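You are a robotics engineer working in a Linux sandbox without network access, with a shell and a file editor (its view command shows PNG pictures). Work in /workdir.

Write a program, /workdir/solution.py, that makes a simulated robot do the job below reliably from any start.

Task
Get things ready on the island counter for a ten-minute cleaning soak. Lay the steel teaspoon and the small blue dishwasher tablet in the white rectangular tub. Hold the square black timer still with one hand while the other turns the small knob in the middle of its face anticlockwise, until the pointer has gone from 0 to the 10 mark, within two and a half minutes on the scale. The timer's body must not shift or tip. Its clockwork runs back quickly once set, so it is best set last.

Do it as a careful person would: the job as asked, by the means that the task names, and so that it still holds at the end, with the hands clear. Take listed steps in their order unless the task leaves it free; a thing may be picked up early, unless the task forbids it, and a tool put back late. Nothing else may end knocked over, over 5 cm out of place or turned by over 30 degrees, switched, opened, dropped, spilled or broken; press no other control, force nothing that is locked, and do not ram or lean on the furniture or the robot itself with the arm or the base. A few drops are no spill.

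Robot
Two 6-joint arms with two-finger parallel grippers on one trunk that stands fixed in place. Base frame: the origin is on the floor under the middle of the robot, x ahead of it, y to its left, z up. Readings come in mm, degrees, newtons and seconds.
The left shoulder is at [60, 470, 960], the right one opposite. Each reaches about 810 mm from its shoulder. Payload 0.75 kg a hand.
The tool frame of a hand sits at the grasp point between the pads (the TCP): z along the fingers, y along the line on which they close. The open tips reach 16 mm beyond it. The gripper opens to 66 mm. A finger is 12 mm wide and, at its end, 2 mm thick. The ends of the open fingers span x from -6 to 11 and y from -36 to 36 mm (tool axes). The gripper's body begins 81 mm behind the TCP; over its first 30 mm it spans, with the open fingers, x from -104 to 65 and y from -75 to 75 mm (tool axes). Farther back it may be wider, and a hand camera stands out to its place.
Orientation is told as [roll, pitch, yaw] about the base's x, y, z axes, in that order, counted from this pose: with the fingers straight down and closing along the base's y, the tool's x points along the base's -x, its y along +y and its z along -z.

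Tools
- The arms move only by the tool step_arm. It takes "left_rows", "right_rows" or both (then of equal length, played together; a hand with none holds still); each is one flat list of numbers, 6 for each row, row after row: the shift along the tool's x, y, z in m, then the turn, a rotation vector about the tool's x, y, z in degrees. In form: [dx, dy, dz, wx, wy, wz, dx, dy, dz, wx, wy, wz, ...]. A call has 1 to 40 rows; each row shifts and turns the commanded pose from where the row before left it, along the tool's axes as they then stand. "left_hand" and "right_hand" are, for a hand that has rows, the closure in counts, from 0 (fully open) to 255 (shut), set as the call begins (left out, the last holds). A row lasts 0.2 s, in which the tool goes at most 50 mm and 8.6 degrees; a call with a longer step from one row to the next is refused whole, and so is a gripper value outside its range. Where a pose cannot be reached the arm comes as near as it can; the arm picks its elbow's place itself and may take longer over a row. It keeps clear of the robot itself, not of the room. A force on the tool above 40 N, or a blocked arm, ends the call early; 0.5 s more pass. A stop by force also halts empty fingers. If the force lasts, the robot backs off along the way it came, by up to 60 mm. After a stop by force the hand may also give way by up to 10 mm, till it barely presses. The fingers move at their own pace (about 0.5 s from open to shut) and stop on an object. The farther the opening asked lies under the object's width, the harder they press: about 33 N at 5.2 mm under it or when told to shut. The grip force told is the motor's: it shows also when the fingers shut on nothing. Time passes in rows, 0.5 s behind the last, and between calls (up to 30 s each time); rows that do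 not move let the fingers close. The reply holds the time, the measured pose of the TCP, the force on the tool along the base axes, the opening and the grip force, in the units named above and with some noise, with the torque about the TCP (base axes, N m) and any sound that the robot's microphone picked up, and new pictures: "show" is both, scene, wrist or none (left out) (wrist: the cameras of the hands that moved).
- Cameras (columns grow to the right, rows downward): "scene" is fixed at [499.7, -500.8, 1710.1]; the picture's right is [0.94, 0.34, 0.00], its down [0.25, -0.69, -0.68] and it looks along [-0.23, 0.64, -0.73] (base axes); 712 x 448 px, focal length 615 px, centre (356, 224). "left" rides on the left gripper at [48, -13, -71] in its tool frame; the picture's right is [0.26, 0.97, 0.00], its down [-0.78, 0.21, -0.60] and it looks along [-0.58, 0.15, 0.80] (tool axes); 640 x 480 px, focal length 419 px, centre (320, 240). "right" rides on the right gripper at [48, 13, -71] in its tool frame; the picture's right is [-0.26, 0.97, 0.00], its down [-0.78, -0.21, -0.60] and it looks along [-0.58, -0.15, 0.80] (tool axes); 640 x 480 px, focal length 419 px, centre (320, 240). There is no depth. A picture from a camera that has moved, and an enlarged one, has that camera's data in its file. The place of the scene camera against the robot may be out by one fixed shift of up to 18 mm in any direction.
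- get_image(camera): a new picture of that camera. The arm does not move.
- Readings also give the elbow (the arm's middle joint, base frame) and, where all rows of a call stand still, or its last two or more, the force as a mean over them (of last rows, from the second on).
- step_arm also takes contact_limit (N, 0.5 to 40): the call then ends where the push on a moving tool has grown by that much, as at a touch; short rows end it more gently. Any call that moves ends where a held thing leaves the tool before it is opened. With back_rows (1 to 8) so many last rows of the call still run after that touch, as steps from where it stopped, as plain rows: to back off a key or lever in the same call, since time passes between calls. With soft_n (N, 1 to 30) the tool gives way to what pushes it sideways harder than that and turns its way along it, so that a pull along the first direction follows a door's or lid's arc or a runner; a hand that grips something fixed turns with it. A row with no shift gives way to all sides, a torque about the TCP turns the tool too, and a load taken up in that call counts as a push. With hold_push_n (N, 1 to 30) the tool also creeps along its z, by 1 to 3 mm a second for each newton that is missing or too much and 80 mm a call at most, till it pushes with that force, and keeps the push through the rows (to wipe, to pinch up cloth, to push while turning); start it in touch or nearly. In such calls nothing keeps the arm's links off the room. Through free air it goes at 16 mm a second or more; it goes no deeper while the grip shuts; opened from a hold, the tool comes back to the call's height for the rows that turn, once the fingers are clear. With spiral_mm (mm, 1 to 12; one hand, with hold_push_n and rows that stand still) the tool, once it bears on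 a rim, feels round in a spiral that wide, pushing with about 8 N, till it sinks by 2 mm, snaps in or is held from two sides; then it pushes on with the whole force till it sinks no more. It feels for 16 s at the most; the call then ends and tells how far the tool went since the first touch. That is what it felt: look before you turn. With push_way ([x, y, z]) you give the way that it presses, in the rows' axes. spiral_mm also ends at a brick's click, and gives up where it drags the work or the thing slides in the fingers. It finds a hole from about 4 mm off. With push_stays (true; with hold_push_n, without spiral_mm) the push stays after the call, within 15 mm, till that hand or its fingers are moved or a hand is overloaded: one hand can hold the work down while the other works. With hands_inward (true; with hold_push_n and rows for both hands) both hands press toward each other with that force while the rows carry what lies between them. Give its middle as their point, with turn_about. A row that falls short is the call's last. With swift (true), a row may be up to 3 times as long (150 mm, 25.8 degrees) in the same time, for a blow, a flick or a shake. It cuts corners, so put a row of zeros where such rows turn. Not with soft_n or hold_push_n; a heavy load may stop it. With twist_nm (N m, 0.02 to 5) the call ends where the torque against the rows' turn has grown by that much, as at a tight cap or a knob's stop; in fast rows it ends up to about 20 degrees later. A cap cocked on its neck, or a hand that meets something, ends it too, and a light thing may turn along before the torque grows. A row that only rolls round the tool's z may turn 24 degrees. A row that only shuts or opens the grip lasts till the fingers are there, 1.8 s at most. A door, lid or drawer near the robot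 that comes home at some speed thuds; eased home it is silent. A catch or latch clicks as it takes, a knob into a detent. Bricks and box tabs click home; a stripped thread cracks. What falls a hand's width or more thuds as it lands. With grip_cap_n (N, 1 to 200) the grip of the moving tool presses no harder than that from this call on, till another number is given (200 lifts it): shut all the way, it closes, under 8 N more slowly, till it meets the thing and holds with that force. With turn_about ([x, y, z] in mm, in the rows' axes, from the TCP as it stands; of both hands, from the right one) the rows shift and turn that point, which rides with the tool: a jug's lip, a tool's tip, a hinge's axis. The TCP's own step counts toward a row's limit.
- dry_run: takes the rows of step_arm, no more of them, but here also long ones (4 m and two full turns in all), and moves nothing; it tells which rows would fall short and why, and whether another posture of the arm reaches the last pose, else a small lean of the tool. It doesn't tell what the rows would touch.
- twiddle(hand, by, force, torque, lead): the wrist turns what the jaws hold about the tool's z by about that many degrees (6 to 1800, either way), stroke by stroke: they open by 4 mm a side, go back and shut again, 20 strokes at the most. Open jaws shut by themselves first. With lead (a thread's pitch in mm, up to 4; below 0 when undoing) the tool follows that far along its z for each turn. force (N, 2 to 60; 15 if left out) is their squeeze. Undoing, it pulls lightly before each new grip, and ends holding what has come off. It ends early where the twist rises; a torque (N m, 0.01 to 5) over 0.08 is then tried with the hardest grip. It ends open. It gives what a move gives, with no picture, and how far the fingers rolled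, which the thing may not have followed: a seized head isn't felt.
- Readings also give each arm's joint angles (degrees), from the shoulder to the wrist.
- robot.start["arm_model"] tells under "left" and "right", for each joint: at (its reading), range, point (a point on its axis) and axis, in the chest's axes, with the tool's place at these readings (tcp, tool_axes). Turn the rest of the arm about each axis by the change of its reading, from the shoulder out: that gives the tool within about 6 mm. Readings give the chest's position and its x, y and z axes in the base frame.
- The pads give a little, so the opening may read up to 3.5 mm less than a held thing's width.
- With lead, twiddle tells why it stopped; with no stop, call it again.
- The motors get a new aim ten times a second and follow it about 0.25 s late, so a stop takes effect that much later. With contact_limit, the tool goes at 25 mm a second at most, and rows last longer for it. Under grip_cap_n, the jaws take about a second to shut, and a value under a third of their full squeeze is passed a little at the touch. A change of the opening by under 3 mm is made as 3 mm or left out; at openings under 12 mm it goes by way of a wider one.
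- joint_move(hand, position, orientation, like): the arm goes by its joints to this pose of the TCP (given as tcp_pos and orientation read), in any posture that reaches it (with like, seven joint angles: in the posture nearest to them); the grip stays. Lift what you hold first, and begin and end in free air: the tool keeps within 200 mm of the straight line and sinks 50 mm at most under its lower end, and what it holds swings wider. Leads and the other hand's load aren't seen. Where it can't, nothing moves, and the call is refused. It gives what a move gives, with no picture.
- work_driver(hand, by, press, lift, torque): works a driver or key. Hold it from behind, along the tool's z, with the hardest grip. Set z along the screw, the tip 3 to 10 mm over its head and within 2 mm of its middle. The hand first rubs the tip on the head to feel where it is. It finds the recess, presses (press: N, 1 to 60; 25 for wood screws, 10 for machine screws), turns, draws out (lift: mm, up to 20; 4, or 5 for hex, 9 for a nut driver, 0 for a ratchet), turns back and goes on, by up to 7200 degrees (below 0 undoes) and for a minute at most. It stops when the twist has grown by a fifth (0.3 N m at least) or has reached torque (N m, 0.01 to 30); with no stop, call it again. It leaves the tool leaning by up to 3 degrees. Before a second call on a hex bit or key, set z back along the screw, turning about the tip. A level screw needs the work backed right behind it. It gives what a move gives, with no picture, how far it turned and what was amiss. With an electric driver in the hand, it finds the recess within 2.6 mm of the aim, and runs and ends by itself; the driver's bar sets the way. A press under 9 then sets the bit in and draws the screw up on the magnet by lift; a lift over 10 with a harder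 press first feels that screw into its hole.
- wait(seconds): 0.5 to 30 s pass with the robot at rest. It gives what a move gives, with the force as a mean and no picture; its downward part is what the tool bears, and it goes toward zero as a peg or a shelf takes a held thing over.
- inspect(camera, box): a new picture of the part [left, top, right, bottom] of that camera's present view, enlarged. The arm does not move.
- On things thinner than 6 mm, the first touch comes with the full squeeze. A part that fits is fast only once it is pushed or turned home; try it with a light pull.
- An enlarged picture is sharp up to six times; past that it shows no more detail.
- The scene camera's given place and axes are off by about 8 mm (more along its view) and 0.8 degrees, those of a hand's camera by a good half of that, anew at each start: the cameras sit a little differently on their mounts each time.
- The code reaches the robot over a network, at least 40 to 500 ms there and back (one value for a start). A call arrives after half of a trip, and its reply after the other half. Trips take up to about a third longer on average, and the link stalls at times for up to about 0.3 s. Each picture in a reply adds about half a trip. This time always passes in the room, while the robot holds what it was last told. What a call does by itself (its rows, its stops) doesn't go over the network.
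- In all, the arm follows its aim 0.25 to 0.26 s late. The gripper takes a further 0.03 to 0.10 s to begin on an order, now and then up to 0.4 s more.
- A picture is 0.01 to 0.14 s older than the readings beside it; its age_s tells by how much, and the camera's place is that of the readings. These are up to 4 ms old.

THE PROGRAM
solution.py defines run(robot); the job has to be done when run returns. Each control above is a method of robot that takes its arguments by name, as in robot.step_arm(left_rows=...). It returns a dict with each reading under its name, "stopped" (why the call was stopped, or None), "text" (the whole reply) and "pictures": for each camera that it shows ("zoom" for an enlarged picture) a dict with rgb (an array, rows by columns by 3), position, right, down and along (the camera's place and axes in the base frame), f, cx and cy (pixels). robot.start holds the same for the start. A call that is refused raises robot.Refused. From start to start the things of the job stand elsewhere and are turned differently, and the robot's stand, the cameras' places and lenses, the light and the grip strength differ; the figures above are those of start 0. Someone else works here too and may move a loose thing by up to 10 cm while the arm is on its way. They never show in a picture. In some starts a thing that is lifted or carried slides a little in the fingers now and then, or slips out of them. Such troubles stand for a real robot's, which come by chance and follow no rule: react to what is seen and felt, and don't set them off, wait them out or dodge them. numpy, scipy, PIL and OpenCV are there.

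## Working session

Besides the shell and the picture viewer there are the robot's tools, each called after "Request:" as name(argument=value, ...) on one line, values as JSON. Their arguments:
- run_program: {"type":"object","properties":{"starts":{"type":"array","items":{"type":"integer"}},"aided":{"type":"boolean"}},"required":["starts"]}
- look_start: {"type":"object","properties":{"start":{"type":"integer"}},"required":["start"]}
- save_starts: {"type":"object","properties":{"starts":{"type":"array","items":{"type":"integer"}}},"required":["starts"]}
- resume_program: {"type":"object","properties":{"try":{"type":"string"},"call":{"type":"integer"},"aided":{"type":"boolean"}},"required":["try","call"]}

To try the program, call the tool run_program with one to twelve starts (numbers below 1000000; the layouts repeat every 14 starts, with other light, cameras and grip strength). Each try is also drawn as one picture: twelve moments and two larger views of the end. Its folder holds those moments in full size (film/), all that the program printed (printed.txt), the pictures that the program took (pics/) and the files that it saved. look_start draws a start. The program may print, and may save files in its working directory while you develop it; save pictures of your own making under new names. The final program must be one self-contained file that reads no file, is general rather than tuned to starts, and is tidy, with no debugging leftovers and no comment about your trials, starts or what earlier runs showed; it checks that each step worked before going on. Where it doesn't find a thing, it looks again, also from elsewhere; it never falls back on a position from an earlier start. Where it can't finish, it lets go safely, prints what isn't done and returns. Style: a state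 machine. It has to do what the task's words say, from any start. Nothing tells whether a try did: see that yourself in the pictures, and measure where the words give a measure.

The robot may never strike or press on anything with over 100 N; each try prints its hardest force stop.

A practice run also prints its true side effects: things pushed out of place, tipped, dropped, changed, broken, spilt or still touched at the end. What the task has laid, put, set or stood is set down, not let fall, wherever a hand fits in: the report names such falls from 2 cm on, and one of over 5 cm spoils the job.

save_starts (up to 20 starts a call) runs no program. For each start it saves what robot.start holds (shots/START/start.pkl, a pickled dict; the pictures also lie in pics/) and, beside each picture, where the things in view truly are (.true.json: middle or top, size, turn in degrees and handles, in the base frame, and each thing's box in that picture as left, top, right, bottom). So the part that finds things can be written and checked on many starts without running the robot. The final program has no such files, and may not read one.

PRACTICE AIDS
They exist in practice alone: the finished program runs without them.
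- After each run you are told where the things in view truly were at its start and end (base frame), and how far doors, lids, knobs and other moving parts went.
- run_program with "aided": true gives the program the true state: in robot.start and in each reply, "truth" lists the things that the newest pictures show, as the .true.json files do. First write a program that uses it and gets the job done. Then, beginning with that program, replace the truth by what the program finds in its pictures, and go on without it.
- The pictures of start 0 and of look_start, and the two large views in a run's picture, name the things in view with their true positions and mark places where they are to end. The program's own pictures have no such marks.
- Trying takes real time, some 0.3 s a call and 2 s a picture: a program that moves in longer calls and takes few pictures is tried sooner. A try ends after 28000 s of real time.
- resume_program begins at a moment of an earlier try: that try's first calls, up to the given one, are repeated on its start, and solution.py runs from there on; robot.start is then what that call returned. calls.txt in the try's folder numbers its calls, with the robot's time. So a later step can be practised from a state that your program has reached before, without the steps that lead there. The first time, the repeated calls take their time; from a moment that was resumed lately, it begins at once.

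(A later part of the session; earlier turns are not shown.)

```bash
cd /workdir && cat src/p3*.py
```

```text
# -------------------------------------------------------------------------------------- vision

WAYS = 16  # directions of an edge that are told apart


def sample(image, pixels):
    flat = (pixels - 0.5).astype(np.float32).reshape(len(pixels), -1, 2)
    values = cv2.remap(image, flat[..., 0], flat[..., 1], cv2.INTER_LINEAR, borderMode=cv2.BORDER_REPLICATE)
    return values.reshape(pixels.shape[:-1] + (-1,))


class View:
    """A hand camera's picture with the readings that belong to it."""

    def __init__(self, hand, picture, joints, opening):
        self.hand, self.joints, self.opening = hand, joints, opening
        self.rgb = picture["rgb"].astype(np.float32)
        self.focal, self.centre = float(picture["f"]), np.array([picture["cx"], picture["cy"]], float)
        self.size = np.array(self.rgb.shape[1::-1])
        self.scale = cv2.GaussianBlur(self.rgb.mean(2), (0, 0), 2.5) + 25
        self.blockers = []  # convex parts of the other arm and what the hand holds, in the base frame

    def signal(self, channel):
        if channel == "blue":
            return self.rgb[..., 2:] - self.rgb[..., :1]
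        if channel == "colour":
            return self.rgb / np.float32(np.sqrt(3))
        return self.rgb.mean(2, keepdims=True)

    def pixels(self, points):
        """Where points of the camera's frame show."""
        return self.centre + self.focal * points[..., :2] / np.maximum(points[..., 2:], 5)

    def free_of(self, solids, margin=4):
        """A mask of the picture outside some convex solids, given as points of the camera's frame."""
        mask = np.ones(self.rgb.shape[:2], np.uint8)
        for solid in solids:
            ahead = solid[solid[:, 2] > 10]
            if len(ahead) > 2:
                cv2.fillConvexPoly(mask, cv2.convexHull(self.pixels(ahead).round().astype(np.int32)), 0)
        return cv2.erode(mask, np.ones((2 * margin + 1,) * 2, np.uint8), borderValue=0)

    def shows(self, mask, points):
        """Which points of the camera's frame lie in the mask."""
        column, row = np.moveaxis(np.clip(self.pixels(points), 0, self.size - 1).astype(int), -1, 0)
        return (mask[row, column] > 0) & (points[..., 2] > 10)


class EdgeMatcher:
    """Scores many guesses at once by how well a thing's edges would lie on those of a picture."""

    def __init__(self, view, shape, mask, zoom):
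        def resized(image):
            return cv2.resize(image, None, fx=zoom, fy=zoom, interpolation=cv2.INTER_AREA)

        edges = shape.edges[shape.edges[:, LOOK] != LINE]
        self.edges = edges[np.linspace(0, len(edges) - 1, min(len(edges), 130)).astype(int)].astype(np.float32)
        self.focal, self.centre = view.focal * zoom, view.centre * zoom
        self.mask, scale = resized(mask), resized(view.scale)
        signal = cv2.GaussianBlur(resized(view.signal(shape.channel)), (0, 0), 0.8)
        gx, gy = (np.atleast_3d(cv2.Sobel(signal, -1, *order, scale=0.125)) for order in ((1, 0), (0, 1)))
        xx, xy, yy = (gx * gx).sum(2), (gx * gy).sum(2), (gy * gy).sum(2)
        total = xx + yy + (shape.contrast * scale) ** 2
        self.responses = []
        for angle in np.arange(WAYS) * 2 * np.pi / WAYS:
            c, s = float(np.cos(angle)), float(np.sin(angle))
            response = ((c * c * xx + 2 * c * s * xy + s * s * yy) / total) ** 2 * self.mask
            self.responses.append(response if gx.shape[2] > 1 else response * (c * gx + s * gy > 0)[..., 0])
        self.tables = {}

    def table(self, slack):
        if slack not in self.tables:
            disc = cv2.getStructuringElement(cv2.MORPH_ELLIPSE, (2 * slack + 1,) * 2)
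            spread = np.array([cv2.blur(cv2.dilate(r, disc), (slack | 1,) * 2) for r in self.responses])
            table = (spread - 0.4 * spread.mean(0) - 0.25) * self.mask
            self.tables[slack] = np.pad(table, ((0, 0), (1, 1), (1, 1))).astype(np.float32)
        return self.tables[slack]

    def score(self, poses, slack):
        """`poses` are poses of the thing in the camera's frame; `slack` is in pixels."""
        table, e = self.table(slack), self.edges
        poses, eyes = poses.astype(np.float32), undo(poses)[:, :3, 3].astype(np.float32)
        points = e[:, POINT] + e[:, RADIUS, None] * unit(e[:, FACE_A] + e[:, FACE_B])
        lifted = np.vstack([points.T, np.ones(len(e), np.float32)])
        front_a, front_b = (eyes @ e[:, face].T > (points * e[:, face]).sum(1) for face in (FACE_A, FACE_B))
        gain = np.float32(self.focal) / np.maximum(poses[:, 2] @ lifted, 5)
        column, row = (np.clip(poses[:, k] @ lifted * gain + np.float32(self.centre[k] + 1), 0,
                               table.shape[2 - k] - 1).astype(np.int32) for k in (0, 1))
        lines = np.hstack([np.cross(points, e[:, TANGENT]), e[:, TANGENT]]).T
        nx, ny = (np.hstack([poses[:, k, :3], np.cross(eyes, poses[:, k, :3])]) @ lines for k in (0, 1))
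        way = (np.arctan2(ny, nx) * np.float32(WAYS / 2 / np.pi) + np.float32(WAYS + 0.5)).astype(np.int32)
        way = (way + WAYS // 2 * (front_b != (e[:, LOOK] == BRIGHTER))) % WAYS
        return (table.ravel()[(way * table.shape[1] + row) * table.shape[2] + column] * (front_a != front_b)).sum(1)


def best_guesses(score, low, high, step, rng, count=4):
    """A few well separated peaks of score(guesses, slack), sought from coarse to fine."""
    low, high, step = (np.asarray(v, float) for v in (low, high, step))
    axes = [np.linspace(a, b, 1 + int(np.ceil((b - a) / d))) for a, b, d in zip(low, high, step)]
    guesses = np.stack(np.meshgrid(*axes), -1).reshape(-1, len(step))
    for slack, keep, spread in ((7, 150, 0.5), (4, 100, 0.3), (2, 50, 0.15), (2, 1000, 0)):
        scores = np.concatenate([score(guesses[k:k + 1000], slack) for k in range(0, len(guesses), 1000)])
        best = guesses[np.argsort(-scores)[:keep]]
        guesses = np.vstack([best, (best + spread * step * rng.normal(size=(20,) + best.shape)).reshape(-1, len(step))])
    peaks = []
    for guess in best:
        if len(peaks) < count and all(np.abs((guess - peak) / step).max() > 1.5 for peak in peaks):
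            peaks.append(guess)
    return peaks


def outline(edges, pose):
    """The edge points that show from a camera, their outward normals in its picture, and their looks."""
    rays = edges[:, POINT] - undo(pose)[:3, 3]
    front_a, front_b = ((rays * edges[:, face]).sum(1) < 0 for face in (FACE_A, FACE_B))
    normals = unit(np.cross(rays, edges[:, TANGENT])) * np.where(front_a, 1, -1)[:, None]
    grazing = ~edges[:, FACE_B].any(1) & ((unit(rays) * edges[:, FACE_A]).sum(1) > -0.2)
    shown = (front_a != front_b) & ~grazing
    points = edges[:, POINT] + edges[:, RADIUS, None] * normals
    return points[shown], unit(normals[shown] @ pose[:2, :3].T), edges[shown, LOOK]


def edge_offsets(view, contrast, signal, pixels, normals, looks, reach):
    """How far along its normal each edge lies from where it is expected, and whether it is there."""
    steps = np.arange(-reach - 2.5, reach + 2.6, 0.5)
    across = normals[:, ::-1] * [1, -1]
    profile = sample(signal, pixels[:, None, None] + steps[:, None, None] * normals[:, None, None]
                     + np.array([-1.5, 0, 1.5])[:, None] * across[:, None, None]).mean(2)
    slope = (profile[:, 6:-2] - profile[:, 2:-6]) / 2
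    groove = (profile[:, 8:] + profile[:, :-8])[..., 0] / 2 - profile[:, 4:-4, 0]
    looks = looks[:, None]
    strength = np.select([looks == DARKER, looks == BRIGHTER, looks == LINE],
                         [np.maximum(slope[..., 0], -0.4 * slope[..., 0]), -slope[..., 0], groove], length(slope))
    before, here, after = strength[:, :-2], strength[:, 1:-1], strength[:, 2:]
    steps = steps[5:-5]
    merit = here * (here >= before) * (here >= after) * np.exp(-(steps / reach) ** 2)
    at = np.arange(len(merit)), merit.argmax(1)
    offsets = steps[at[1]] + 0.25 * (before[at] - after[at]) / np.minimum(before[at] - 2 * here[at] + after[at], -1e-6)
    return offsets, (merit[at] > 0) & (here[at] > contrast * sample(view.scale, pixels)[:, 0])


# ---------------------------------------------------------------------------------- estimation

# An arm's errors: joint offsets and the shoulder's shift, the same again for the part that changes
# with the posture, and the camera's shift and turn on its mount.
STEADY, PASSING, MOUNT = slice(0, 9), slice(9, 18), slice(18, 24)
ARM_SPREAD = np.r_[0.6, 0.4, 0.4, 2.3, 2, 2, 7, 6, 4, [0.05] * 3, [0.1] * 3, [0.5] * 3, [4] * 3, [0.25] * 3]
SLOTS = {"left": np.arange(24), "right": np.arange(24, 48), "fingers": np.arange(0),
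         **{name: 48 + 3 * k + np.arange(3) for k, name in enumerate(SHAPES)}}


class Fit(namedtuple("Fit", "belief hits probes surprise")):
    """How a thing's edges matched a picture, and the belief that follows from it."""

    @property
    def merit(self):
        return self.hits - 0.7 * self.probes - 0.5 * self.surprise

    @property
    def good(self):
        return self.hits >= 25 and self.merit > 2 and self.surprise < 25


class Belief:
    """A Kalman filter over the errors of both arms and the places (x, y, yaw) of the things."""

    def __init__(self):
        self.state = np.zeros(48 + 3 * len(SHAPES))
        self.cover = np.diag(np.r_[ARM_SPREAD, ARM_SPREAD, np.ones(3 * len(SHAPES))] ** 2)
        self.shape, self.rest = {}, {}  # of each thing whose place is known: how it lies, and how high
        self.last_joints = {hand: np.zeros(6) for hand in SIDE}
        self.counter = np.zeros((4, 3))  # its edges: outward normal and distance

    def copy(self):
        twin = Belief.__new__(Belief)
        twin.__dict__ = {key: value.copy() for key, value in self.__dict__.items()}
        return twin

    def place(self, name):
        return self.state[SLOTS[name]].copy()

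    def pose(self, name):
        return lying(self.place(name), self.rest[name])

    def inside_counter(self, points):
        return (self.counter[:, 2] - points[..., :2] @ self.counter[:, :2].T).min(-1)

    def within_tub(self, place):
        return box_gap((undo(self.pose("tub")) @ [*place[:2], COUNTER, 1])[:2], TUB[:2] / 2) < -TUB_WALL

    def forget(self, name):
        self.shape.pop(name, None)
        self.rest.pop(name, None)

    def assume(self, name, place, rest=0.0, shape=None, spread=15.0):
        """Forget what is known of a thing, and take it to be about here."""
        slots = SLOTS[name]
        self.state[slots], self.rest[name], self.shape[name] = place, rest, shape or SHAPES[name][0]
        self.cover[slots], self.cover[:, slots] = 0, 0
        self.cover[slots, slots] = spread ** 2

    def loosen(self, name, spread):
        self.cover[SLOTS[name], SLOTS[name]] += spread ** 2

    def move_on(self, view):
        """Let the posture's own share of an arm's errors fade with the way that the arm has gone."""
        kept = 0.95 * np.exp(-length(view.joints - self.last_joints[view.hand]) / 60)
        slots = SLOTS[view.hand][PASSING]
        self.state[slots] *= kept
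        self.cover[slots] *= kept
        self.cover[:, slots] *= kept
        self.cover[slots, slots] += (1 - kept ** 2) * ARM_SPREAD[PASSING] ** 2
        self.last_joints[view.hand] = view.joints

    def _errors(self, hand, state=None):
        arm = (self.state if state is None else state)[..., SLOTS[hand]]
        both = arm[..., STEADY] + arm[..., PASSING]
        return both[..., :6], both[..., 6:], arm[..., MOUNT]

    def tool(self, hand, joints, state=None):
        """Where the tool truly is at these joint readings."""
        offsets, moved, _ = self._errors(hand, state)
        return frame(origin=moved) @ forward(hand, joints + offsets)

    def joints(self, hand, pose):
        """The joint readings at which the tool truly has this pose."""
        offsets, moved, _ = self._errors(hand)
        return inverse(hand, frame(origin=-moved) @ pose) - offsets

    def mount(self, hand, state=None):
        error, nominal = self._errors(hand, state)[2], camera_mount(hand)
        return frame(turn_matrix(error[..., 3:]) @ nominal[:3, :3], nominal[:3, 3] + error[..., :3])

    def camera(self, view, state=None):
        return self.tool(view.hand, view.joints, state) @ self.mount(view.hand, state)

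    def seen_from(self, view, name, state):
        """The pose of a thing, or of the fingers, in the camera's frame."""
        if name == "fingers":
            return undo(self.mount(view.hand, state))
        return undo(self.camera(view, state)) @ lying(state[..., SLOTS[name]], self.rest[name])

    def fit(self, view, name, mask, guess=None):
        """Pull the estimate onto a thing's edges in a picture. This belief stays as it is."""
        shape = Shape(finger_edges(view.opening), "grey", 0.03) if name == "fingers" else self.shape[name]
        slots, state, signal = np.r_[SLOTS[view.hand], SLOTS[name]], self.state.copy(), view.signal(shape.channel)
        if guess is not None:
            state[SLOTS[name]] = guess
        nudges = np.vstack([np.zeros(len(state)), np.eye(len(state))[slots] * 0.01])
        prior = self.cover[np.ix_(slots, slots)]
        for reach in (7, 4, 2.5, 2, 2):
            poses = self.seen_from(view, name, state + nudges)
            points, normals, looks = outline(shape.edges, poses[0])
            shown = view.shows(mask, carry(poses[0], points))
            if shown.sum() < 12:
                return Fit(self, 0, int(shown.sum()), 0.0)
            points, normals, looks = carry(poses, points[shown]), normals[shown], looks[shown]
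            pixels = view.pixels(points)
            noise = np.hypot(0.7, 0.3 * view.focal / points[0, :, 2])
            reach *= np.median(noise) / 0.7
            offsets, found = edge_offsets(view, shape.contrast, signal, pixels[0], normals, looks, reach)
            slopes = ((pixels[1:] - pixels[0]) * normals).sum(-1).T / 0.01
            wanted, misses = offsets + slopes @ (state - self.state)[slots], offsets
            for _ in range(4):
                weights = found / noise ** 2 / (1 + (3 * misses / reach) ** 2) ** 2
                weights /= max(1.0, found.sum() / 50)  # neighbouring probes share their errors
                information = slopes.T @ (slopes * weights[:, None])
                gain = self.cover[:, slots] @ np.linalg.inv(np.eye(len(slots)) + information @ prior)
                change = gain @ (slopes.T @ (weights * wanted))
                misses = wanted - slopes @ change[slots]
            state = self.state + change
        result = self.copy()
        result.state, cover = state, self.cover - gain @ information @ self.cover[slots]
        result.cover = (cover + cover.T) / 2
        hits = found & (np.abs(misses) < np.hypot(0.75, 0.6 * view.focal / points[0, :, 2]))
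        return Fit(result, int(hits.sum()), len(found), float(change[slots] @ np.linalg.solve(prior, change[slots])))
```

```bash
cd /workdir && cat src/p4*.py
```

```text
WORK_AREA = np.array([[230.0, -400.0], [850.0, 460.0]])  # lowest and highest x, y at which things are sought


def finger_solids(opening):
    """Both fingers as clouds of corner points in the tool's frame."""
    corners = np.array([[7, 0, 18], [-3, 0, 18], [7, 2, 18], [-29, 7, -54], [-20, 9, -75], [-20, 28, -75],
                        [-29, 28, -54], [18, 25, -36], [28, 28, -50], [28, 7, -52]], float)
    return [(corners + [0, opening / 2, 0]) * [1, side, 1] for side in (-1, 1)]


def pointer_points(angles, radii):
    """Points on the pointer, in the dial's frame, for each of some angles that it may stand at."""
    return carry(spin("z", angles), np.array([[0, radius, POINTER_HEIGHT] for radius in radii]))


class Eyes:
    """Finds the things in the hand cameras' pictures and keeps the belief up to date."""

    def __init__(self):
        self.belief = Belief()
        self.rng = np.random.default_rng(0)

    def calibrate_mount(self, views):
        """Place a camera on its mount by the open fingers, which stay sharp in the mean of its views."""
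        view = copy.copy(views[0])
        view.rgb = np.mean([v.rgb for v in views], 0)
        view.scale = np.mean([v.scale for v in views], 0)
        mask, nominal = view.free_of([]), camera_mount(view.hand)
        matcher = EdgeMatcher(view, Shape(finger_edges(view.opening), "grey", 0.03), mask, 0.5)
        fits = []
        for guess in best_guesses(lambda g, slack: matcher.score(undo(frame(origin=g) @ nominal), slack),
                                  [-12] * 3, [12] * 3, [2, 2, 3], self.rng, 2):
            trial = self.belief.copy()
            trial.state[SLOTS[view.hand][MOUNT][:3]] = guess
            fits.append(trial.fit(view, "fingers", mask))
        self.belief = max(fits, key=lambda fit: fit.hits).belief

    def mask(self, view, name, rest=0.0, more=()):
        """The part of a picture in which nothing that is known hides this thing."""
        belief = self.belief
        camera = belief.camera(view)
        solids = [*view.blockers, *more]

        def distance(thing):
            return length(belief.place(thing)[:2] - camera[:2, 3]) if thing in belief.shape else np.inf

        for other, hull in HULLS.items():
            if other != name and other in belief.shape and (name not in HULLS or distance(other) < distance(name)):
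                solids += [carry(belief.pose(other), part) for part in (TUB_WALLS if other == "tub" and rest else [hull])]
        return view.free_of([carry(undo(camera), solid) for solid in solids]
                            + [carry(undo(belief.mount(view.hand)), finger) for finger in finger_solids(view.opening)])

    def guesses(self, views, name, shape, low, high, rest=0.0):
        """Likely places of a thing, between two corners (x, y) or (x, y, yaw)."""
        scorers = []
        for view in views:
            camera = self.belief.camera(view)
            zoom = min(1.0, max(0.3, 1.3 * (camera[2, 3] - COUNTER) / view.focal))
            scorers.append((EdgeMatcher(view, shape, self.mask(view, name, rest), zoom), undo(camera)))

        def score(places, slack):
            poses = lying(places, rest)
            return sum(matcher.score(back @ poses, slack) for matcher, back in scorers)

        return best_guesses(score, [*low, 0][:3], [*high, shape.symmetry - shape.steps[2]][:3], shape.steps, self.rng)

    def follow(self, view, name, slack=0, spread=0.0):
        """Fit a thing where it is believed to be; failing that, up to `slack` mm from there.

        The second try takes the thing to have moved by about `spread`, else the arm to be off."""
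        belief, rest = self.belief, self.belief.rest[name]
        mask = self.mask(view, name, rest)
        fit = belief.fit(view, name, mask)
        if slack and not fit.good and fit.probes > 20:
            belief, room = belief.copy(), np.array([slack, slack, 10])
            belief.loosen(name, spread)
            guesses = self.guesses([view], name, belief.shape[name], belief.place(name) - room,
                                   belief.place(name) + room, rest)
            second = max((belief.fit(view, name, mask, guess) for guess in [None, *guesses]), key=lambda f: f.merit)
            fit = second if second.merit > 8 else fit
        if fit.good:
            self.belief = fit.belief
        return fit

    def discover(self, views, name):
        """Seek a large thing all over the counter, picture by picture, and take the clearest sight."""
        best = None
        for view in views:
            mask = self.mask(view, name)
            for guess in self.guesses([view], name, SHAPES[name][0], *WORK_AREA):
                trial = self.belief.copy()
                trial.move_on(view)
                trial.assume(name, guess)
                fit = trial.fit(view, name, mask)
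                if fit.good and (best is None or fit.merit > best.merit):
                    best = fit
            if best and best.merit > 45:
                break
        if best:
            self.belief.assume(name, best.belief.place(name), spread=40)
        return best is not None

    def track(self, views, fitted):
        """Follow the known things through pictures of arms that may be far off, adding to the set of good fits."""
        for view in 2 * views:
            self.belief.move_on(view)
            for name in self.belief.shape:
                if (view, name) not in fitted and self.follow(view, name, 50).good:
                    fitted.add((view, name))
        return fitted

    def calibrate_arms(self, views):
        """Find the tub and the timer, and by them the errors of both arms; tells whether that has worked."""
        blank = self.belief
        for first, second in (("tub", "timer"), ("timer", "tub")):
            self.belief = blank.copy()
            fitted = self.track(views, set()) if self.discover(views, first) else ()
            before = self.belief.copy()
            if len(fitted) > 1 and self.locate(views, second, *WORK_AREA):
                before.assume(second, self.belief.place(second))
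                self.belief = before
                hands = [view.hand for view, _ in self.track(views, fitted)]
                if all(hands.count(hand) > 1 for hand in SIDE):
                    return True
        self.belief = blank
        return False

    def locate(self, views, name, low, high, rest=0.0, shapes=None, least=4):
        """Seek a thing in all the pictures at once; keep the place that they agree on best."""
        before, best = self.belief, (least, self.belief)
        for shape in shapes or SHAPES[name][:1]:
            self.belief = before
            guesses = self.guesses(views, name, shape, low, high, rest)
            for guess in guesses + [guesses[0] + [0, 0, 180]] * (shape.symmetry == 360):
                self.belief, merit = before.copy(), 0 if shape is SHAPES[name][0] else -2
                self.belief.assume(name, guess, rest, shape)
                for view in views:
                    self.belief.move_on(view)
                    fit = self.follow(view, name)
                    merit += fit.merit if fit.good else min(0, 0.3 * fit.merit)
                if merit > best[0] and (not rest or self.belief.within_tub(self.belief.place(name))):
                    best = merit, self.belief
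        self.belief = best[1]
        return best[0] > least

    def find(self, views, name, low, high):
        """Seek a thing between two corners, however it lies; a small one is sought in the tub first."""
        if name in HULLS:
            return len(views) > 1 and self.locate(views, name, low, high, least=30)
        tub = self.belief.place("tub")[:2]
        return (self.locate(views, name, tub - 90, tub + 90, TUB_WALL, SHAPES[name])
                or self.locate(views, name, low, high, 0, SHAPES[name]))

    def review(self, view):
        """Check the known things against a new picture; returns the fit of each."""
        self.belief.move_on(view)
        fits = {}
        for name in [name for name in SHAPES if name in self.belief.shape]:
            self.belief.loosen(name, 0.5)
            fits[name] = self.follow(view, name, 20, 12)
        return fits

    def counter_edges(self, views):
        """The rectangle about the things in which the counter is smooth, as rows (outward normal, distance)."""
        x, y = np.meshgrid(np.arange(160, 1000, 4), np.arange(-500, 600, 4))
        points, square = np.stack([x, y, COUNTER + 0 * x], -1), np.ones((3, 3), np.uint8)
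        covered, rough = np.zeros((2,) + x.shape, np.uint8)
        for view in views:
            seen = carry(undo(self.belief.camera(view)), points)
            shown = cv2.erode(view.shows(self.mask(view, "counter"), seen).astype(np.uint8), square)
            colour = np.log(sample(cv2.GaussianBlur(view.rgb, (0, 0), 1), view.pixels(seen)) + 20)
            covered |= shown
            rough |= shown & (cv2.morphologyEx(colour, cv2.MORPH_GRADIENT, square).max(-1) > 0.1)
        cells, rough = points[covered > 0], rough[covered > 0]
        bare = np.all([shape.gap(carry(undo(self.belief.pose(name)), cells)) > 22
                       for name, shape in self.belief.shape.items()], 0)
        cells, rough = cells[bare, :2], rough[bare]
        places = np.array([self.belief.place(name)[:2] for name in self.belief.shape])

        def side(angle):
            way, across = spin("z", angle)[:2, :2].T
            start = (places @ way).max()
            beyond = cells @ way - start
            band = (beyond > 0) & (beyond < 240) & (np.abs((cells - places.mean(0)) @ across) < 150)
            bins = (beyond[band] // 4).astype(int)
            share = np.bincount(bins, rough[band], 60) / (np.bincount(bins, minlength=60) + 5)
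            return (share[1:] - share[:-1]).max(), [*way, start + 4 * np.argmax(np.r_[share, 1] > 0.6)]

        rectangles = [[side(angle + 90 * k) for k in range(4)] for angle in range(90)]
        return np.array([row for _, row in max(rectangles, key=lambda sides: sum(rise for rise, _ in sides))])

    def pointer(self, view):
        """The pointer's angle, anticlockwise from the 0 mark; None if the picture does not show it."""
        dial, angles = self.belief.pose("timer") @ DIAL, np.arange(-30, 200, 0.5)
        knob = np.vstack([ring(2 * KNOB_RADIUS, 2 * KNOB_RADIUS, KNOB_RADIUS, z) for z in (0, KNOB_FRONT)])
        camera = self.belief.camera(view)
        points = carry(undo(camera) @ dial, pointer_points(angles, np.linspace(20, 44, 13)))
        shown = view.shows(self.mask(view, "timer", more=[carry(dial, knob)]), points)
        red = np.log(sample(view.rgb, view.pixels(points))[..., 0] + 10)  # both the face and its sector are bright in red
        darkness = np.minimum(red[:-40], red[40:]) - (red[18:-22] + red[20:-20] + red[22:-18]) / 3
        shown = shown[:-40] & shown[20:-20] & shown[40:]
        darkness = (darkness * shown).sum(1) / np.maximum(shown.sum(1), 5)
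        if darkness.max() < 0.2 or (undo(dial) @ camera)[2, 3] < 20:
            return None
        weights = np.maximum(darkness - 0.6 * darkness.max(), 0) * (np.abs(np.arange(len(darkness)) - darkness.argmax()) < 16)
        return float(weights @ angles[20:-20] / weights.sum())
```

```bash
cd /workdir && cat src/p5*.py
```

```text
# ------------------------------------------------------------------------------------ planning

JOINT_LOW = np.array([-100, -50, 28, -168, 10, -168])
JOINT_HIGH = np.array([110, 66, 150, 168, 120, 168])
EASY, INFEASIBLE = 15.0, 100.0  # costs below which no better plan is sought, and from which none is carried out
FAR = 40.0  # gaps wider than this are all the same to a plan


@functools.cache
def finger_balls(opening):
    """Both fingers as balls (x, y, z, radius) in the tool's frame; the first ten lie at the tips."""
    balls = []
    for z in np.linspace(FINGER_TIP, -70, 11):
        back = np.interp(-z, [-FINGER_TIP, 52, 58, 76], [-3, -28, -20, -19])
        front = np.interp(-z, [-FINGER_TIP, 38, 50, 58, 76], [7, 18, 27, 22, 19])
        inner = opening / 2 + np.interp(-z, [-FINGER_TIP, 56], [0, 7])
        outer = opening / 2 + np.interp(-z, [-FINGER_TIP, 35, 50], [2, 25, 28])
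        section = (back, inner), (front, inner), (back, outer), ((back + front) / 2, outer), (front, outer)
        balls += [[x, side * y, z, np.interp(-z, [0, 60], [0, 2])] for side in (-1, 1) for x, y in section]
    return np.array(balls)


@functools.cache
def body_balls(hand):
    """The gripper's rail, the camera, the motor block and the wrist."""
    y = -14 * SIDE[hand]
    return np.vstack([box_balls([-15, -70, -96], [12, 70, -78], 18, 7), box_balls([30, y - 8, -92], [61, y + 8, -76], 16, 6),
                      box_balls([-98, -16, -130], [-30, 16, -102], 23, 12), [[0, 0, z, 44] for z in (-135, -165, -200)]])


def hand_balls(hand, opening):
    return np.vstack([finger_balls(round(opening)), body_balls(hand)])


def link_balls(hand, joints, tool):
    """Four balls on the upper arm and seven on the forearm."""
    elbow, wrist = elbow_place(hand, joints), tool[..., :3, 3] - HAND * tool[..., :3, 2]
    centres = [SHOULDER[hand] + (elbow - SHOULDER[hand]) * part for part in (0.6, 0.75, 0.9, 1)]
    centres = np.stack(centres + [elbow + (wrist - elbow) * part for part in np.arange(1, 8) / 8], -2)
    return np.concatenate([centres, np.full(centres.shape[:-1] + (1,), 45.0)], -1)


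def moved_balls(pose, balls):
    centres = carry(pose, balls[:, :3])
    return np.concatenate([centres, np.broadcast_to(balls[:, 3:], centres.shape[:-1] + (1,))], -1)


def arm_balls(hand, joints, tool, in_hand):
    return np.concatenate([moved_balls(tool, in_hand), link_balls(hand, joints, tool)], -2)


def shortfall(value, wanted):
    return np.maximum(wanted - value, 0)


def gap_cost(gap, wanted=10.0, least=4.0):
    return shortfall(gap, wanted) ** 2 / wanted + 30 * shortfall(gap, least)


def posture_cost(joints):
    """The cost of sequences of postures (..., k, 6): stretched, singular, beyond a limit or jumping."""
    beyond = (shortfall(joints, JOINT_LOW) + shortfall(JOINT_HIGH, joints)).sum(-1)
    block = np.maximum(np.cos(np.radians(joints[..., 5] - 180)), 0) ** 0.25  # the motor block faces the forearm
    beyond += shortfall(JOINT_HIGH[4] - 28 * block, joints[..., 4])
    cost = (shortfall(joints[..., 2], 50) ** 2 / 50 + shortfall(joints[..., 4], 30) ** 2 / 50
            + (shortfall(140, np.abs(joints[..., [3, 5]])) ** 2).sum(-1) / 400 + (joints[..., 3] / 120) ** 2
            + 20 * beyond)
    return cost.max(-1) + 2 * INFEASIBLE * (np.abs(np.diff(joints, axis=-2)) > 70).any((-1, -2))


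def evolve(cheap_cost, dear_cost, low, high, rng, seed=None, size=60, rounds=60):
    """Differential evolution; the dear part of the cost is reckoned only where it can matter."""
    low, high = np.asarray(low, float), np.asarray(high, float)
    pool = rng.uniform(low, high, (60 * size, len(low)))
    if seed is not None:
        near = seed + (high - low) * rng.normal(size=(2 * size, len(low))) * np.linspace(0, 0.08, 2 * size)[:, None]
        pool = np.vstack([np.clip(near, low, high), pool[:10 * size]])
    costs = cheap_cost(pool)
    chosen = np.argsort(costs)[:6 * size]
    pool, costs = pool[chosen], costs[chosen] + dear_cost(pool[chosen])
    chosen = np.argsort(costs)[:size]
    pool, costs = pool[chosen], costs[chosen]
    for done in range(rounds):
        if costs.min() < 0.5 + 4 * done / rounds or (done > 20 and costs.min() > 8 * INFEASIBLE):
            break
        leaders = pool[rng.choice(np.argsort(costs)[:size // 5], size)]
        pull, stir = rng.uniform(0, 1, (2, size, 1))
        trials = pool + (pull > 0.5) * (leaders - pool) + stir ** 2 * (rng.permutation(pool) - rng.permutation(pool))
        trials = np.clip(np.where(rng.random(pool.shape) < 0.85, trials, pool), low, high)
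        trial_costs = cheap_cost(trials)
        hopeful = trial_costs < costs
        if hopeful.any():
            trial_costs[hopeful] += dear_cost(trials[hopeful])
        better = trial_costs < costs
        pool[better], costs[better] = trials[better], trial_costs[better]
    return pool[costs.argmin()], costs.min()


# A leg is a short motion near a thing: tool poses, the fingers' opening, the things that the hand need not keep
# clear of meanwhile, the points that its camera should see from the first pose, and the extra berth for the timer.
Leg = namedtuple("Leg", "poses opening ignored watched berth", defaults=((), None, 6.0))
# A family of motions: motion(planner, *choices) gives their legs and what speaks against them.
Family = namedtuple("Family", "motion low high size rounds")
Plan = namedtuple("Plan", "cost hand legs family choice")


class Planner:
    """Plans one arm's motions among the things and some balls that stand for the other arm."""

    def __init__(self, belief, hand, balls, rng):
        self.belief, self.hand, self.balls, self.rng = belief, hand, balls, rng
        self.tree = cKDTree(balls[:, :3])

    def thing_gaps(self, cloud, ignored=(), berth=6.0):
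        """The least gap between clouds of balls (..., n, 4) and the things."""
        balls = cloud.reshape(-1, 4)
        gaps, lows = np.full(len(balls), FAR), balls[:, 2] - balls[:, 3] - COUNTER
        for name, shape in self.belief.shape.items():
            if name not in ignored:
                pose = self.belief.pose(name)
                near = np.flatnonzero(lows < shape.balls[:, 2].max() + FAR)
                near = near[length(balls[near, :2] - pose[:2, 3]) < length(shape.balls[:, :2]).max() + FAR + balls[near, 3]]
                gap = shape.gap(carry(undo(pose), balls[near, :3])) - balls[near, 3] - berth * (name == "timer")
                gaps[near] = np.minimum(gaps[near], gap)
        return gaps.reshape(cloud.shape[:-1]).min(-1)

    def gaps(self, joints, tool, in_hand, ignored=(), berth=6.0):
        """The arm's least gaps: to the things, the counter and the trunk, and to the other arm."""
        balls = arm_balls(self.hand, joints, tool, in_hand)
        heights = balls[..., 2] - balls[..., 3] - COUNTER
        heights[..., :len(in_hand)] += np.interp(in_hand[:, 2], [-30, 5], [0, 12])  # the tips may touch down
        room = np.minimum(heights, balls[..., 0] - balls[..., 3] + 100).min(-1)
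        some = np.concatenate([balls[..., :-14:3, :], balls[..., -14:, :]], -2)  # all the large ones
        distance, nearest = self.tree.query(some[..., :3], distance_upper_bound=FAR + 90)
        apart = (distance - some[..., 3] - np.r_[self.balls[:, 3], 0][nearest]).min(-1)
        return np.minimum(room, self.thing_gaps(balls, ignored, berth)), np.minimum(apart, FAR)

    def framing_cost(self, leg):
        """How far the watched points lie outside the part of the picture above the fingers."""
        seen = carry(undo(leg.poses[:, 0] @ self.belief.mount(self.hand)), leg.watched)
        across, down = np.moveaxis(seen[..., :2] / np.maximum(seen[..., 2:], 5), -1, 0)
        outside = shortfall(0.55, np.abs(across)) + shortfall(down, -0.4) + shortfall(0.15, down)
        return np.minimum(100 * outside.mean(-1), 30)

    def hiding_cost(self, leg):
        """How deep the lines of sight to the watched points cut through other things."""
        eye = (leg.poses[:, 0] @ self.belief.mount(self.hand))[:, None, None, :3, 3]
        rays = leg.watched[:, :, None] + (eye - leg.watched[:, :, None]) * np.linspace(0.1, 0.9, 17)[:, None]
        gaps = self.thing_gaps(np.concatenate([rays, 0 * rays[..., :1]], -1), leg.ignored, 0)
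        return np.minimum(shortfall(gaps, 6) ** 2, 30).mean(-1)

    def cheap_cost(self, family, choices):
        legs, cost = family.motion(self, *choices.T)
        postures = [self.belief.joints(self.hand, leg.poses) for leg in legs]
        for leg, joints in zip(legs, postures):
            cost = cost + posture_cost(joints) + (0 if leg.watched is None else self.framing_cost(leg))
        return cost + (length(postures[-1][:, 0] - postures[0][:, 0]) / 70) ** 2

    def dear_cost(self, family, choices):
        cost = 0
        for leg in family.motion(self, *choices.T)[0]:
            room, apart = self.gaps(self.belief.joints(self.hand, leg.poses), leg.poses,
                                    hand_balls(self.hand, leg.opening), leg.ignored, leg.berth)
            cost = cost + gap_cost(room.min(-1)) + gap_cost(apart.min(-1), 35, 18) / 3
            cost = cost + (0 if leg.watched is None else self.hiding_cost(leg))
        return cost

    def plan(self, family, choice):
        cost = self.cheap_cost(family, choice[None]) + self.dear_cost(family, choice[None])
        legs = [leg._replace(poses=leg.poses[0]) for leg in family.motion(self, *choice[:, None])[0]]
        return Plan(cost[0], self.hand, legs, family, choice)

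    def best(self, family, seed=None, searches=3):
        """The best motion of a family; the search is repeated while it comes out neither easy nor hopeless."""
        costs = functools.partial(self.cheap_cost, family), functools.partial(self.dear_cost, family)
        found = []
        while not found or (len(found) < searches and EASY < min(cost for _, cost in found) < 3 * INFEASIBLE):
            found.append(evolve(*costs, family.low, family.high, self.rng, seed, family.size, family.rounds))
        return self.plan(family, min(found, key=lambda entry: entry[1])[0])

    def revised(self, plan):
        """The same plan for what is known now; if that has made it worse, a better one near it."""
        same = self.plan(plan.family, plan.choice)
        if same.cost < plan.cost + 5:
            return same._replace(cost=min(same.cost, plan.cost))
        return self.best(plan.family, plan.choice, 1)

    def swept(self, plan):
        """The balls that this arm passes through in a plan."""
        return np.vstack([arm_balls(self.hand, self.belief.joints(self.hand, leg.poses), leg.poses,
                                    hand_balls(self.hand, leg.opening)).reshape(-1, 4) for leg in plan.legs])

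    def route(self, start, goal, in_hand, loaded=False):
        """A way through free air as a list of postures, or None. With a load it stays low over the counter."""
        parts = np.linspace(0, 1, 11)[1:, None]
        ends = np.array([start, goal])
        end_tools = self.belief.tool(self.hand, ends)
        end_gaps = np.minimum(*self.gaps(ends, end_tools, in_hand))

        def ways(choices):
            vias = start + (goal - start) * np.array([[1 / 3], [2 / 3]]) + choices.reshape(-1, 2, 6)
            corners = np.concatenate([np.broadcast_to(start, vias[:, :1].shape), vias,
                                      np.broadcast_to(goal, vias[:, :1].shape)], 1)
            return (corners[:, :-1, None] + np.diff(corners, axis=1)[:, :, None] * parts).reshape(len(vias), -1, 6)

        def cheap_cost(choices):
            joints = ways(choices)
            places = self.belief.tool(self.hand, joints)[..., :3, 3]
            beyond = (shortfall(joints, np.minimum(JOINT_LOW, ends.min(0)))
                      + shortfall(np.maximum(JOINT_HIGH, ends.max(0)), joints)).sum(-1).max(-1)
            detour = length(np.diff(places, axis=1)).sum(1) - length(places[:, -1] - places[:, 0])
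            cost = 20 * beyond + (choices ** 2).sum(1) / 1500 + detour / 100
            if loaded:
                inside = min(self.belief.inside_counter(end_tools[:, :3, 3]).min(), 50)
                cost += (shortfall(end_tools[:, 2, 3].max(), places[..., 2]) / 15
                         + shortfall(self.belief.inside_counter(places), inside) / 4).mean(1)
            return cost

        def dear_cost(choices):
            joints = ways(choices)
            tools = self.belief.tool(self.hand, joints)
            gaps = np.minimum(*self.gaps(joints, tools, in_hand))
            gone = length(tools[..., None, :3, 3] - end_tools[:, :3, 3]) + length(joints[..., None, :] - ends)
            wanted = np.minimum((end_gaps + 0.25 * gone).min(-1), 30)
            return (shortfall(gaps, wanted) ** 2 / 10
                    + 20 * shortfall(gaps, np.minimum(0.6 * wanted, wanted) - 1)).max(-1)

        choice = np.zeros(12)
        cost = dear_cost(choice[None])[0] + loaded * cheap_cost(choice[None])[0]
        for room in ((25, 20, 25, 30, 30, 20), (50, 40, 50, 60, 50, 40), (60, 50, 60, 90, 60, 60)):
            if cost > (25 if choice.any() else 2):
                reach = np.tile(room, 2)
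                choice, cost = evolve(cheap_cost, dear_cost, -reach, reach, self.rng, choice, size=30, rounds=30)
        return ways(choice[None])[0] if cost < INFEASIBLE else None


# ------------------------------------------------------------------------- families of motions

def bearing(hand, points):
    """The horizontal direction from a shoulder to some points."""
    away = points - SHOULDER[hand]
    return np.degrees(np.arctan2(away[..., 1], away[..., 0]))


def lowering(hand, pose, point, lean, tilt, height):
    """Poses from above down to `pose`; higher up they lean towards the shoulder about `point`."""
    way, parts = unit((SHOULDER[hand] - point) * [1, 1, 0]), np.array([1, 0.7, 0.35, 0])[:, None, None]
    turns = turn_matrix((np.cross(Z, way) * tilt[:, None] * parts).reshape(-1, 3)).reshape(4, -1, 3, 3)
    raised = frame(turns, point + (Z + way * lean[:, None]) * height * parts) @ frame(origin=-point)
    return np.swapaxes(raised @ pose, 0, 1)


def in_tub(planner, name, a, b):
    """A site to set things down at gives, for two choices from -1 to 1, a point and what speaks against it."""
    return carry(planner.belief.pose("tub"), np.column_stack([70 * a, 42 * b, TUB_WALL + 0 * a])), 0


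def on_counter(taker):
    """A free site on the counter, well within the reach of the hand that is to take the thing from there."""
    def site(planner, name, a, b):
        points = np.column_stack([500 + 220 * a, 300 * b, COUNTER + 0 * a])
        room = planner.thing_gaps(moved_balls(frame(origin=points), np.array([[0, 0, 30, 30], [0, 0, 160, 75]])), [name])
        return points, (gap_cost(planner.belief.inside_counter(points), 60, 40) + gap_cost(room, FAR, -FAR) / 2
                        + (shortfall(560, length(points - SHOULDER[taker])) / 40) ** 2)

    return site


def transferring(name, shape, site, with_pick=True, grasp=None):
    """Pick a small thing up and set it down at a site; `grasp` holds the first four choices if they are settled."""
    most_roll, quarter_turn, wide, narrow = (12, 180, 30, 16) if name == "spoon" else (5, 90, 52, 43)

    def motion(planner, along, quarter, pitch, roll, pick_lean, pick_tilt, a, b, heading, tip_x, tip_y, fall, lean, tilt):
        x, height = (np.interp(along, np.linspace(-1, 1, len(shape.spine)), values) for values in shape.spine.T)
        hand, point, yaw = planner.hand, shift(x, 0, height), 90 * quarter // quarter_turn * quarter_turn
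        depth = (height - 1 - 5 * np.abs(np.sin(np.radians(pitch)))) / np.cos(np.radians(pitch))
        tool = (point @ spin("z", yaw) @ spin("x", roll) @ spin("y", pitch) @ POINTING_DOWN
                @ shift(-2, 0, np.minimum(depth, 14) - FINGER_TIP))
        floor, cost = site(planner, name, a, b)
        laid = point @ spin("z", bearing(hand, floor) + heading) @ spin("x", tip_x) @ spin("y", tip_y)
        laid = laid @ spin("z", -yaw) @ undo(point)
        lowest = np.minimum((carry(laid, shape.balls[:, :3])[..., 2] - shape.balls[:, 3]).min(-1),
                            carry(laid @ tool, finger_balls(narrow)[:10, :3])[..., 2].min(-1))
        laid = frame(origin=floor + Z * (fall - lowest)[:, None]) @ laid
        put = lowering(hand, laid, (laid @ point)[:, :3, 3], lean, tilt, 88)
        legs = [Leg(put @ tool[:, None], narrow, [name])]
        cost = (cost + gap_cost(planner.thing_gaps(moved_balls(put, shape.balls), [name]).min(-1), 17, 9)
                + (pitch / 35) ** 2 + (roll / most_roll) ** 2 + along ** 2 + ((fall - lowest) / 5) ** 2
                + (tip_x ** 2 + tip_y ** 2) / 15 ** 2 + (pick_tilt ** 2 + tilt ** 2) / 30 ** 2
                + (pick_lean ** 2 + lean ** 2) / 2 + 1.5 * (yaw % 180 > 0))
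        if with_pick:
            start = planner.belief.pose(name)
            pinched = (start @ point)[:, :3, 3]
            pick = lowering(hand, start, pinched, pick_lean, pick_tilt, 70)
            legs.insert(0, Leg(pick @ tool[:, None], wide, [name], pinched[:, None]))
            cost = cost + gap_cost(planner.thing_gaps(moved_balls(pick[:, :3], shape.balls), [name]).min(-1), 6, 0)
        return legs, cost

    low = np.array([-1, 0, -55, -most_roll, -0.8, -15, -1, -1, -200, -25, -25, 0, 0, 0], float)
    high = np.array([1, 3.99, 55, most_roll, 1.2, 25, 1, 1, 200, 25, 25, 15, 1, 25], float)
    if grasp is not None:
        low[:4] = high[:4] = grasp
    return Family(motion, low, high, 100, 120)


def sliding(goal):
    """Pinch the tub's wall and slide the tub to a place; the last three choices tell how far off it ends."""
    def motion(planner, wall, along, flip, pitch, roll, lean, back, dx, dy, yaw):
        belief, long = planner.belief, wall // 1 % 2
        start, end = belief.place("tub"), goal + np.column_stack([dx, dy, yaw])
        end[:, 2] += start[2] - goal[2] + wrap(goal[2] - start[2], 180)
        places = start + (end - start)[:, None] * np.array([0, 0.35, 0.7, 1])[:, None]
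        tubs = lying(places)
        point = spin("z", wall // 1 * 90 - 90) @ shift(along * (47 + 30 * long), 63 + 30 * (1 - long), TUB[2] - 13)
        tool = point @ spin("z", flip // 1 * 180) @ spin("x", roll) @ spin("y", pitch) @ POINTING_DOWN @ shift(-2, 0, -8)
        pinched = (tubs @ point[:, None])[..., :3, 3]
        down, up = (lowering(planner.hand, tubs[:, k] @ tool, pinched[:, k], way, 0 * way, 55) for k, way in ((0, lean), (3, back)))
        moving = ["tub", *(name for name, rest in belief.rest.items() if rest)]
        gaps = planner.thing_gaps(moved_balls(tubs, belief.shape["tub"].balls), moving)
        room = planner.thing_gaps(moved_balls(tubs[:, 3], belief.shape["tub"].balls), moving + ["timer"])
        rising = carry(undo(tubs[:, 3, None]) @ up, finger_balls(30)[:60, :3])
        cost = ((dx ** 2 + dy ** 2) / 12 ** 2 + (yaw / 8) ** 2 + (pitch / 35) ** 2 + (roll / 4) ** 2 + along ** 2
                + (lean ** 2 + back ** 2) / 2 + gap_cost((gaps + shortfall(gaps[:, :1], 12) * [1, 1, 0.7, 0.3]).min(-1))
                + gap_cost(belief.inside_counter(end) + shortfall(belief.inside_counter(start), 55), 55, 48)
                + gap_cost(tub_gap(rising.reshape(-1, 3)).reshape(len(end), -1).min(-1), 8) + gap_cost(room, FAR, 0) / 3)
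        return [Leg(down, 30), Leg(tubs[:, 1:] @ tool[:, None], 30, moving), Leg(up, 30, moving)], cost

    return Family(motion, [0, -1, 0, -55, -8, 0, 0, -45, -45, -20], [3.99, 1, 1.99, 55, 8, 1, 1, 45, 45, 20], 60, 50)


def timer_between(poses):
    """The stretch of the tool's y that the timer fills between the pads, and how far the pads are off its faces."""
    pads = carry(poses, np.array([[x, 0, z] for x in (-3, 7) for z in np.linspace(FINGER_TIP, -15, 14)]))
    way, bevel = poses[:, None, :3, 1], TIMER_BEVEL
    ends = [(face - pads[..., 2]) / way[..., 2] for face in (-bevel, bevel - TIMER_DEPTH)]
    first, last = (box_gap((pads + way * end[..., None])[..., :2], 98 - bevel, TIMER_CORNER - bevel) for end in ends)
    crossing = ends[0] + (ends[1] - ends[0]) * first / (first - last + 1e-9)
    ends = np.array([np.where(first < 0, ends[0], crossing), np.where(last < 0, ends[1], crossing)])
    inside = (first < 0) | (last < 0)
    return (np.where(inside, ends, 99).min((0, 2)) - bevel, np.where(inside, ends, -99).max((0, 2)) + bevel,
            np.maximum(first.min(1), last.min(1)))


def holding():
    """Pinch the timer's rim from both faces."""
    def motion(planner, around, skew, tilt, flip, lean):
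        turn, dial = np.radians(around), planner.belief.pose("timer") @ DIAL
        radius = 98 / (np.abs(np.cos(turn)) ** 6.5 + np.abs(np.sin(turn)) ** 6.5) ** (1 / 6.5)
        grip = (spin("z", around) @ shift(0, radius - 12 - 20 * np.abs(np.tan(np.radians(tilt))), -DIAL[0, 3])
                @ spin("z", skew) @ spin("x", 90 + tilt) @ spin("z", flip // 1 * 180) @ shift(-2, 0, 8 - FINGER_TIP))
        low, high, off = timer_between(grip)
        poses = (dial @ grip @ shift(y=(low + high) / 2))[:, None] @ shift(z=[-70, -40, -20, 0])
        poses[:, 0, :3, 3] += lean[:, None] * unit(SHOULDER[planner.hand] - poses[:, 0, :3, 3])
        cost = (skew / 30) ** 2 + (tilt / 6) ** 2 + np.cos(turn) + 1 + (lean / 30) ** 2 + 5 * shortfall(-4, off)
        return [Leg(poses, FULL_OPENING, berth=0)], cost

    return Family(motion, [-125, -55, -28, 0, 0], [125, 55, 28, 1.99, 45], 60, 30)


def turning(stroke):
    """Pinch the knob across its axis and swing the hand about that axis; the first three poses lead to the knob."""
    def motion(planner, around, slant):
        grip = spin("z", around) @ shift(z=14.5) @ spin("y", slant) @ POINTING_DOWN @ shift(-2, 0, 8 - FINGER_TIP)
        back = unit(Z - 1.5 * grip[:, :3, 2])
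        far, near = (frame(origin=back * distance) @ grip for distance in (60, 25))
        steps = [(0, far), (0, near), *((part, grip) for part in np.linspace(0, 1, 5)), (1, near), (1, far), (0.5, near)]
        poses = np.stack([spin("z", stroke * part) @ pose for part, pose in steps], 1)
        sight = unit((far @ camera_mount(planner.hand))[:, :3, 3])[:, 2]
        cost = (slant / 40) ** 2 + 20 * shortfall(sight, 0.45)
        return [Leg(planner.belief.pose("timer") @ DIAL @ poses, 46, berth=0)], cost

    return Family(motion, [-200, -78], [200, 78], 60, 25)


def viewing(points, distance, height, tried=()):
    """Look at some points from about this distance, no lower than this, and from elsewhere than the places tried."""
    def motion(planner, azimuth, slope, away, roll, pan, tilt):
        middle = points.mean(0)
        camera = (frame(origin=middle) @ spin("z", bearing(planner.hand, middle) + azimuth) @ spin("y", 180 - slope)
                  @ shift(z=-away * distance) @ spin("z", roll - azimuth - 90) @ spin("y", pan) @ spin("x", tilt))
        tool = camera @ undo(planner.belief.mount(planner.hand))
        cost = (slope / 35) ** 2 + ((away - 1) / 0.25) ** 2 + ((pan ** 2 + tilt ** 2) / 20 ** 2)
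        cost = cost + shortfall(tool[:, 2, 3], COUNTER + height) / 2
        for place in tried:
            cost = cost + shortfall(length(camera[:, :3, 3] - place), 0.6 * distance) / 5
        return [Leg(tool[:, None], FULL_OPENING, (), np.broadcast_to(points, (len(tool),) + points.shape))], cost

    return Family(motion, [-180, 0, 0.7, -200, -25, -20], [180, 60, 1.8, 200, 25, 15], 40, 25)
```

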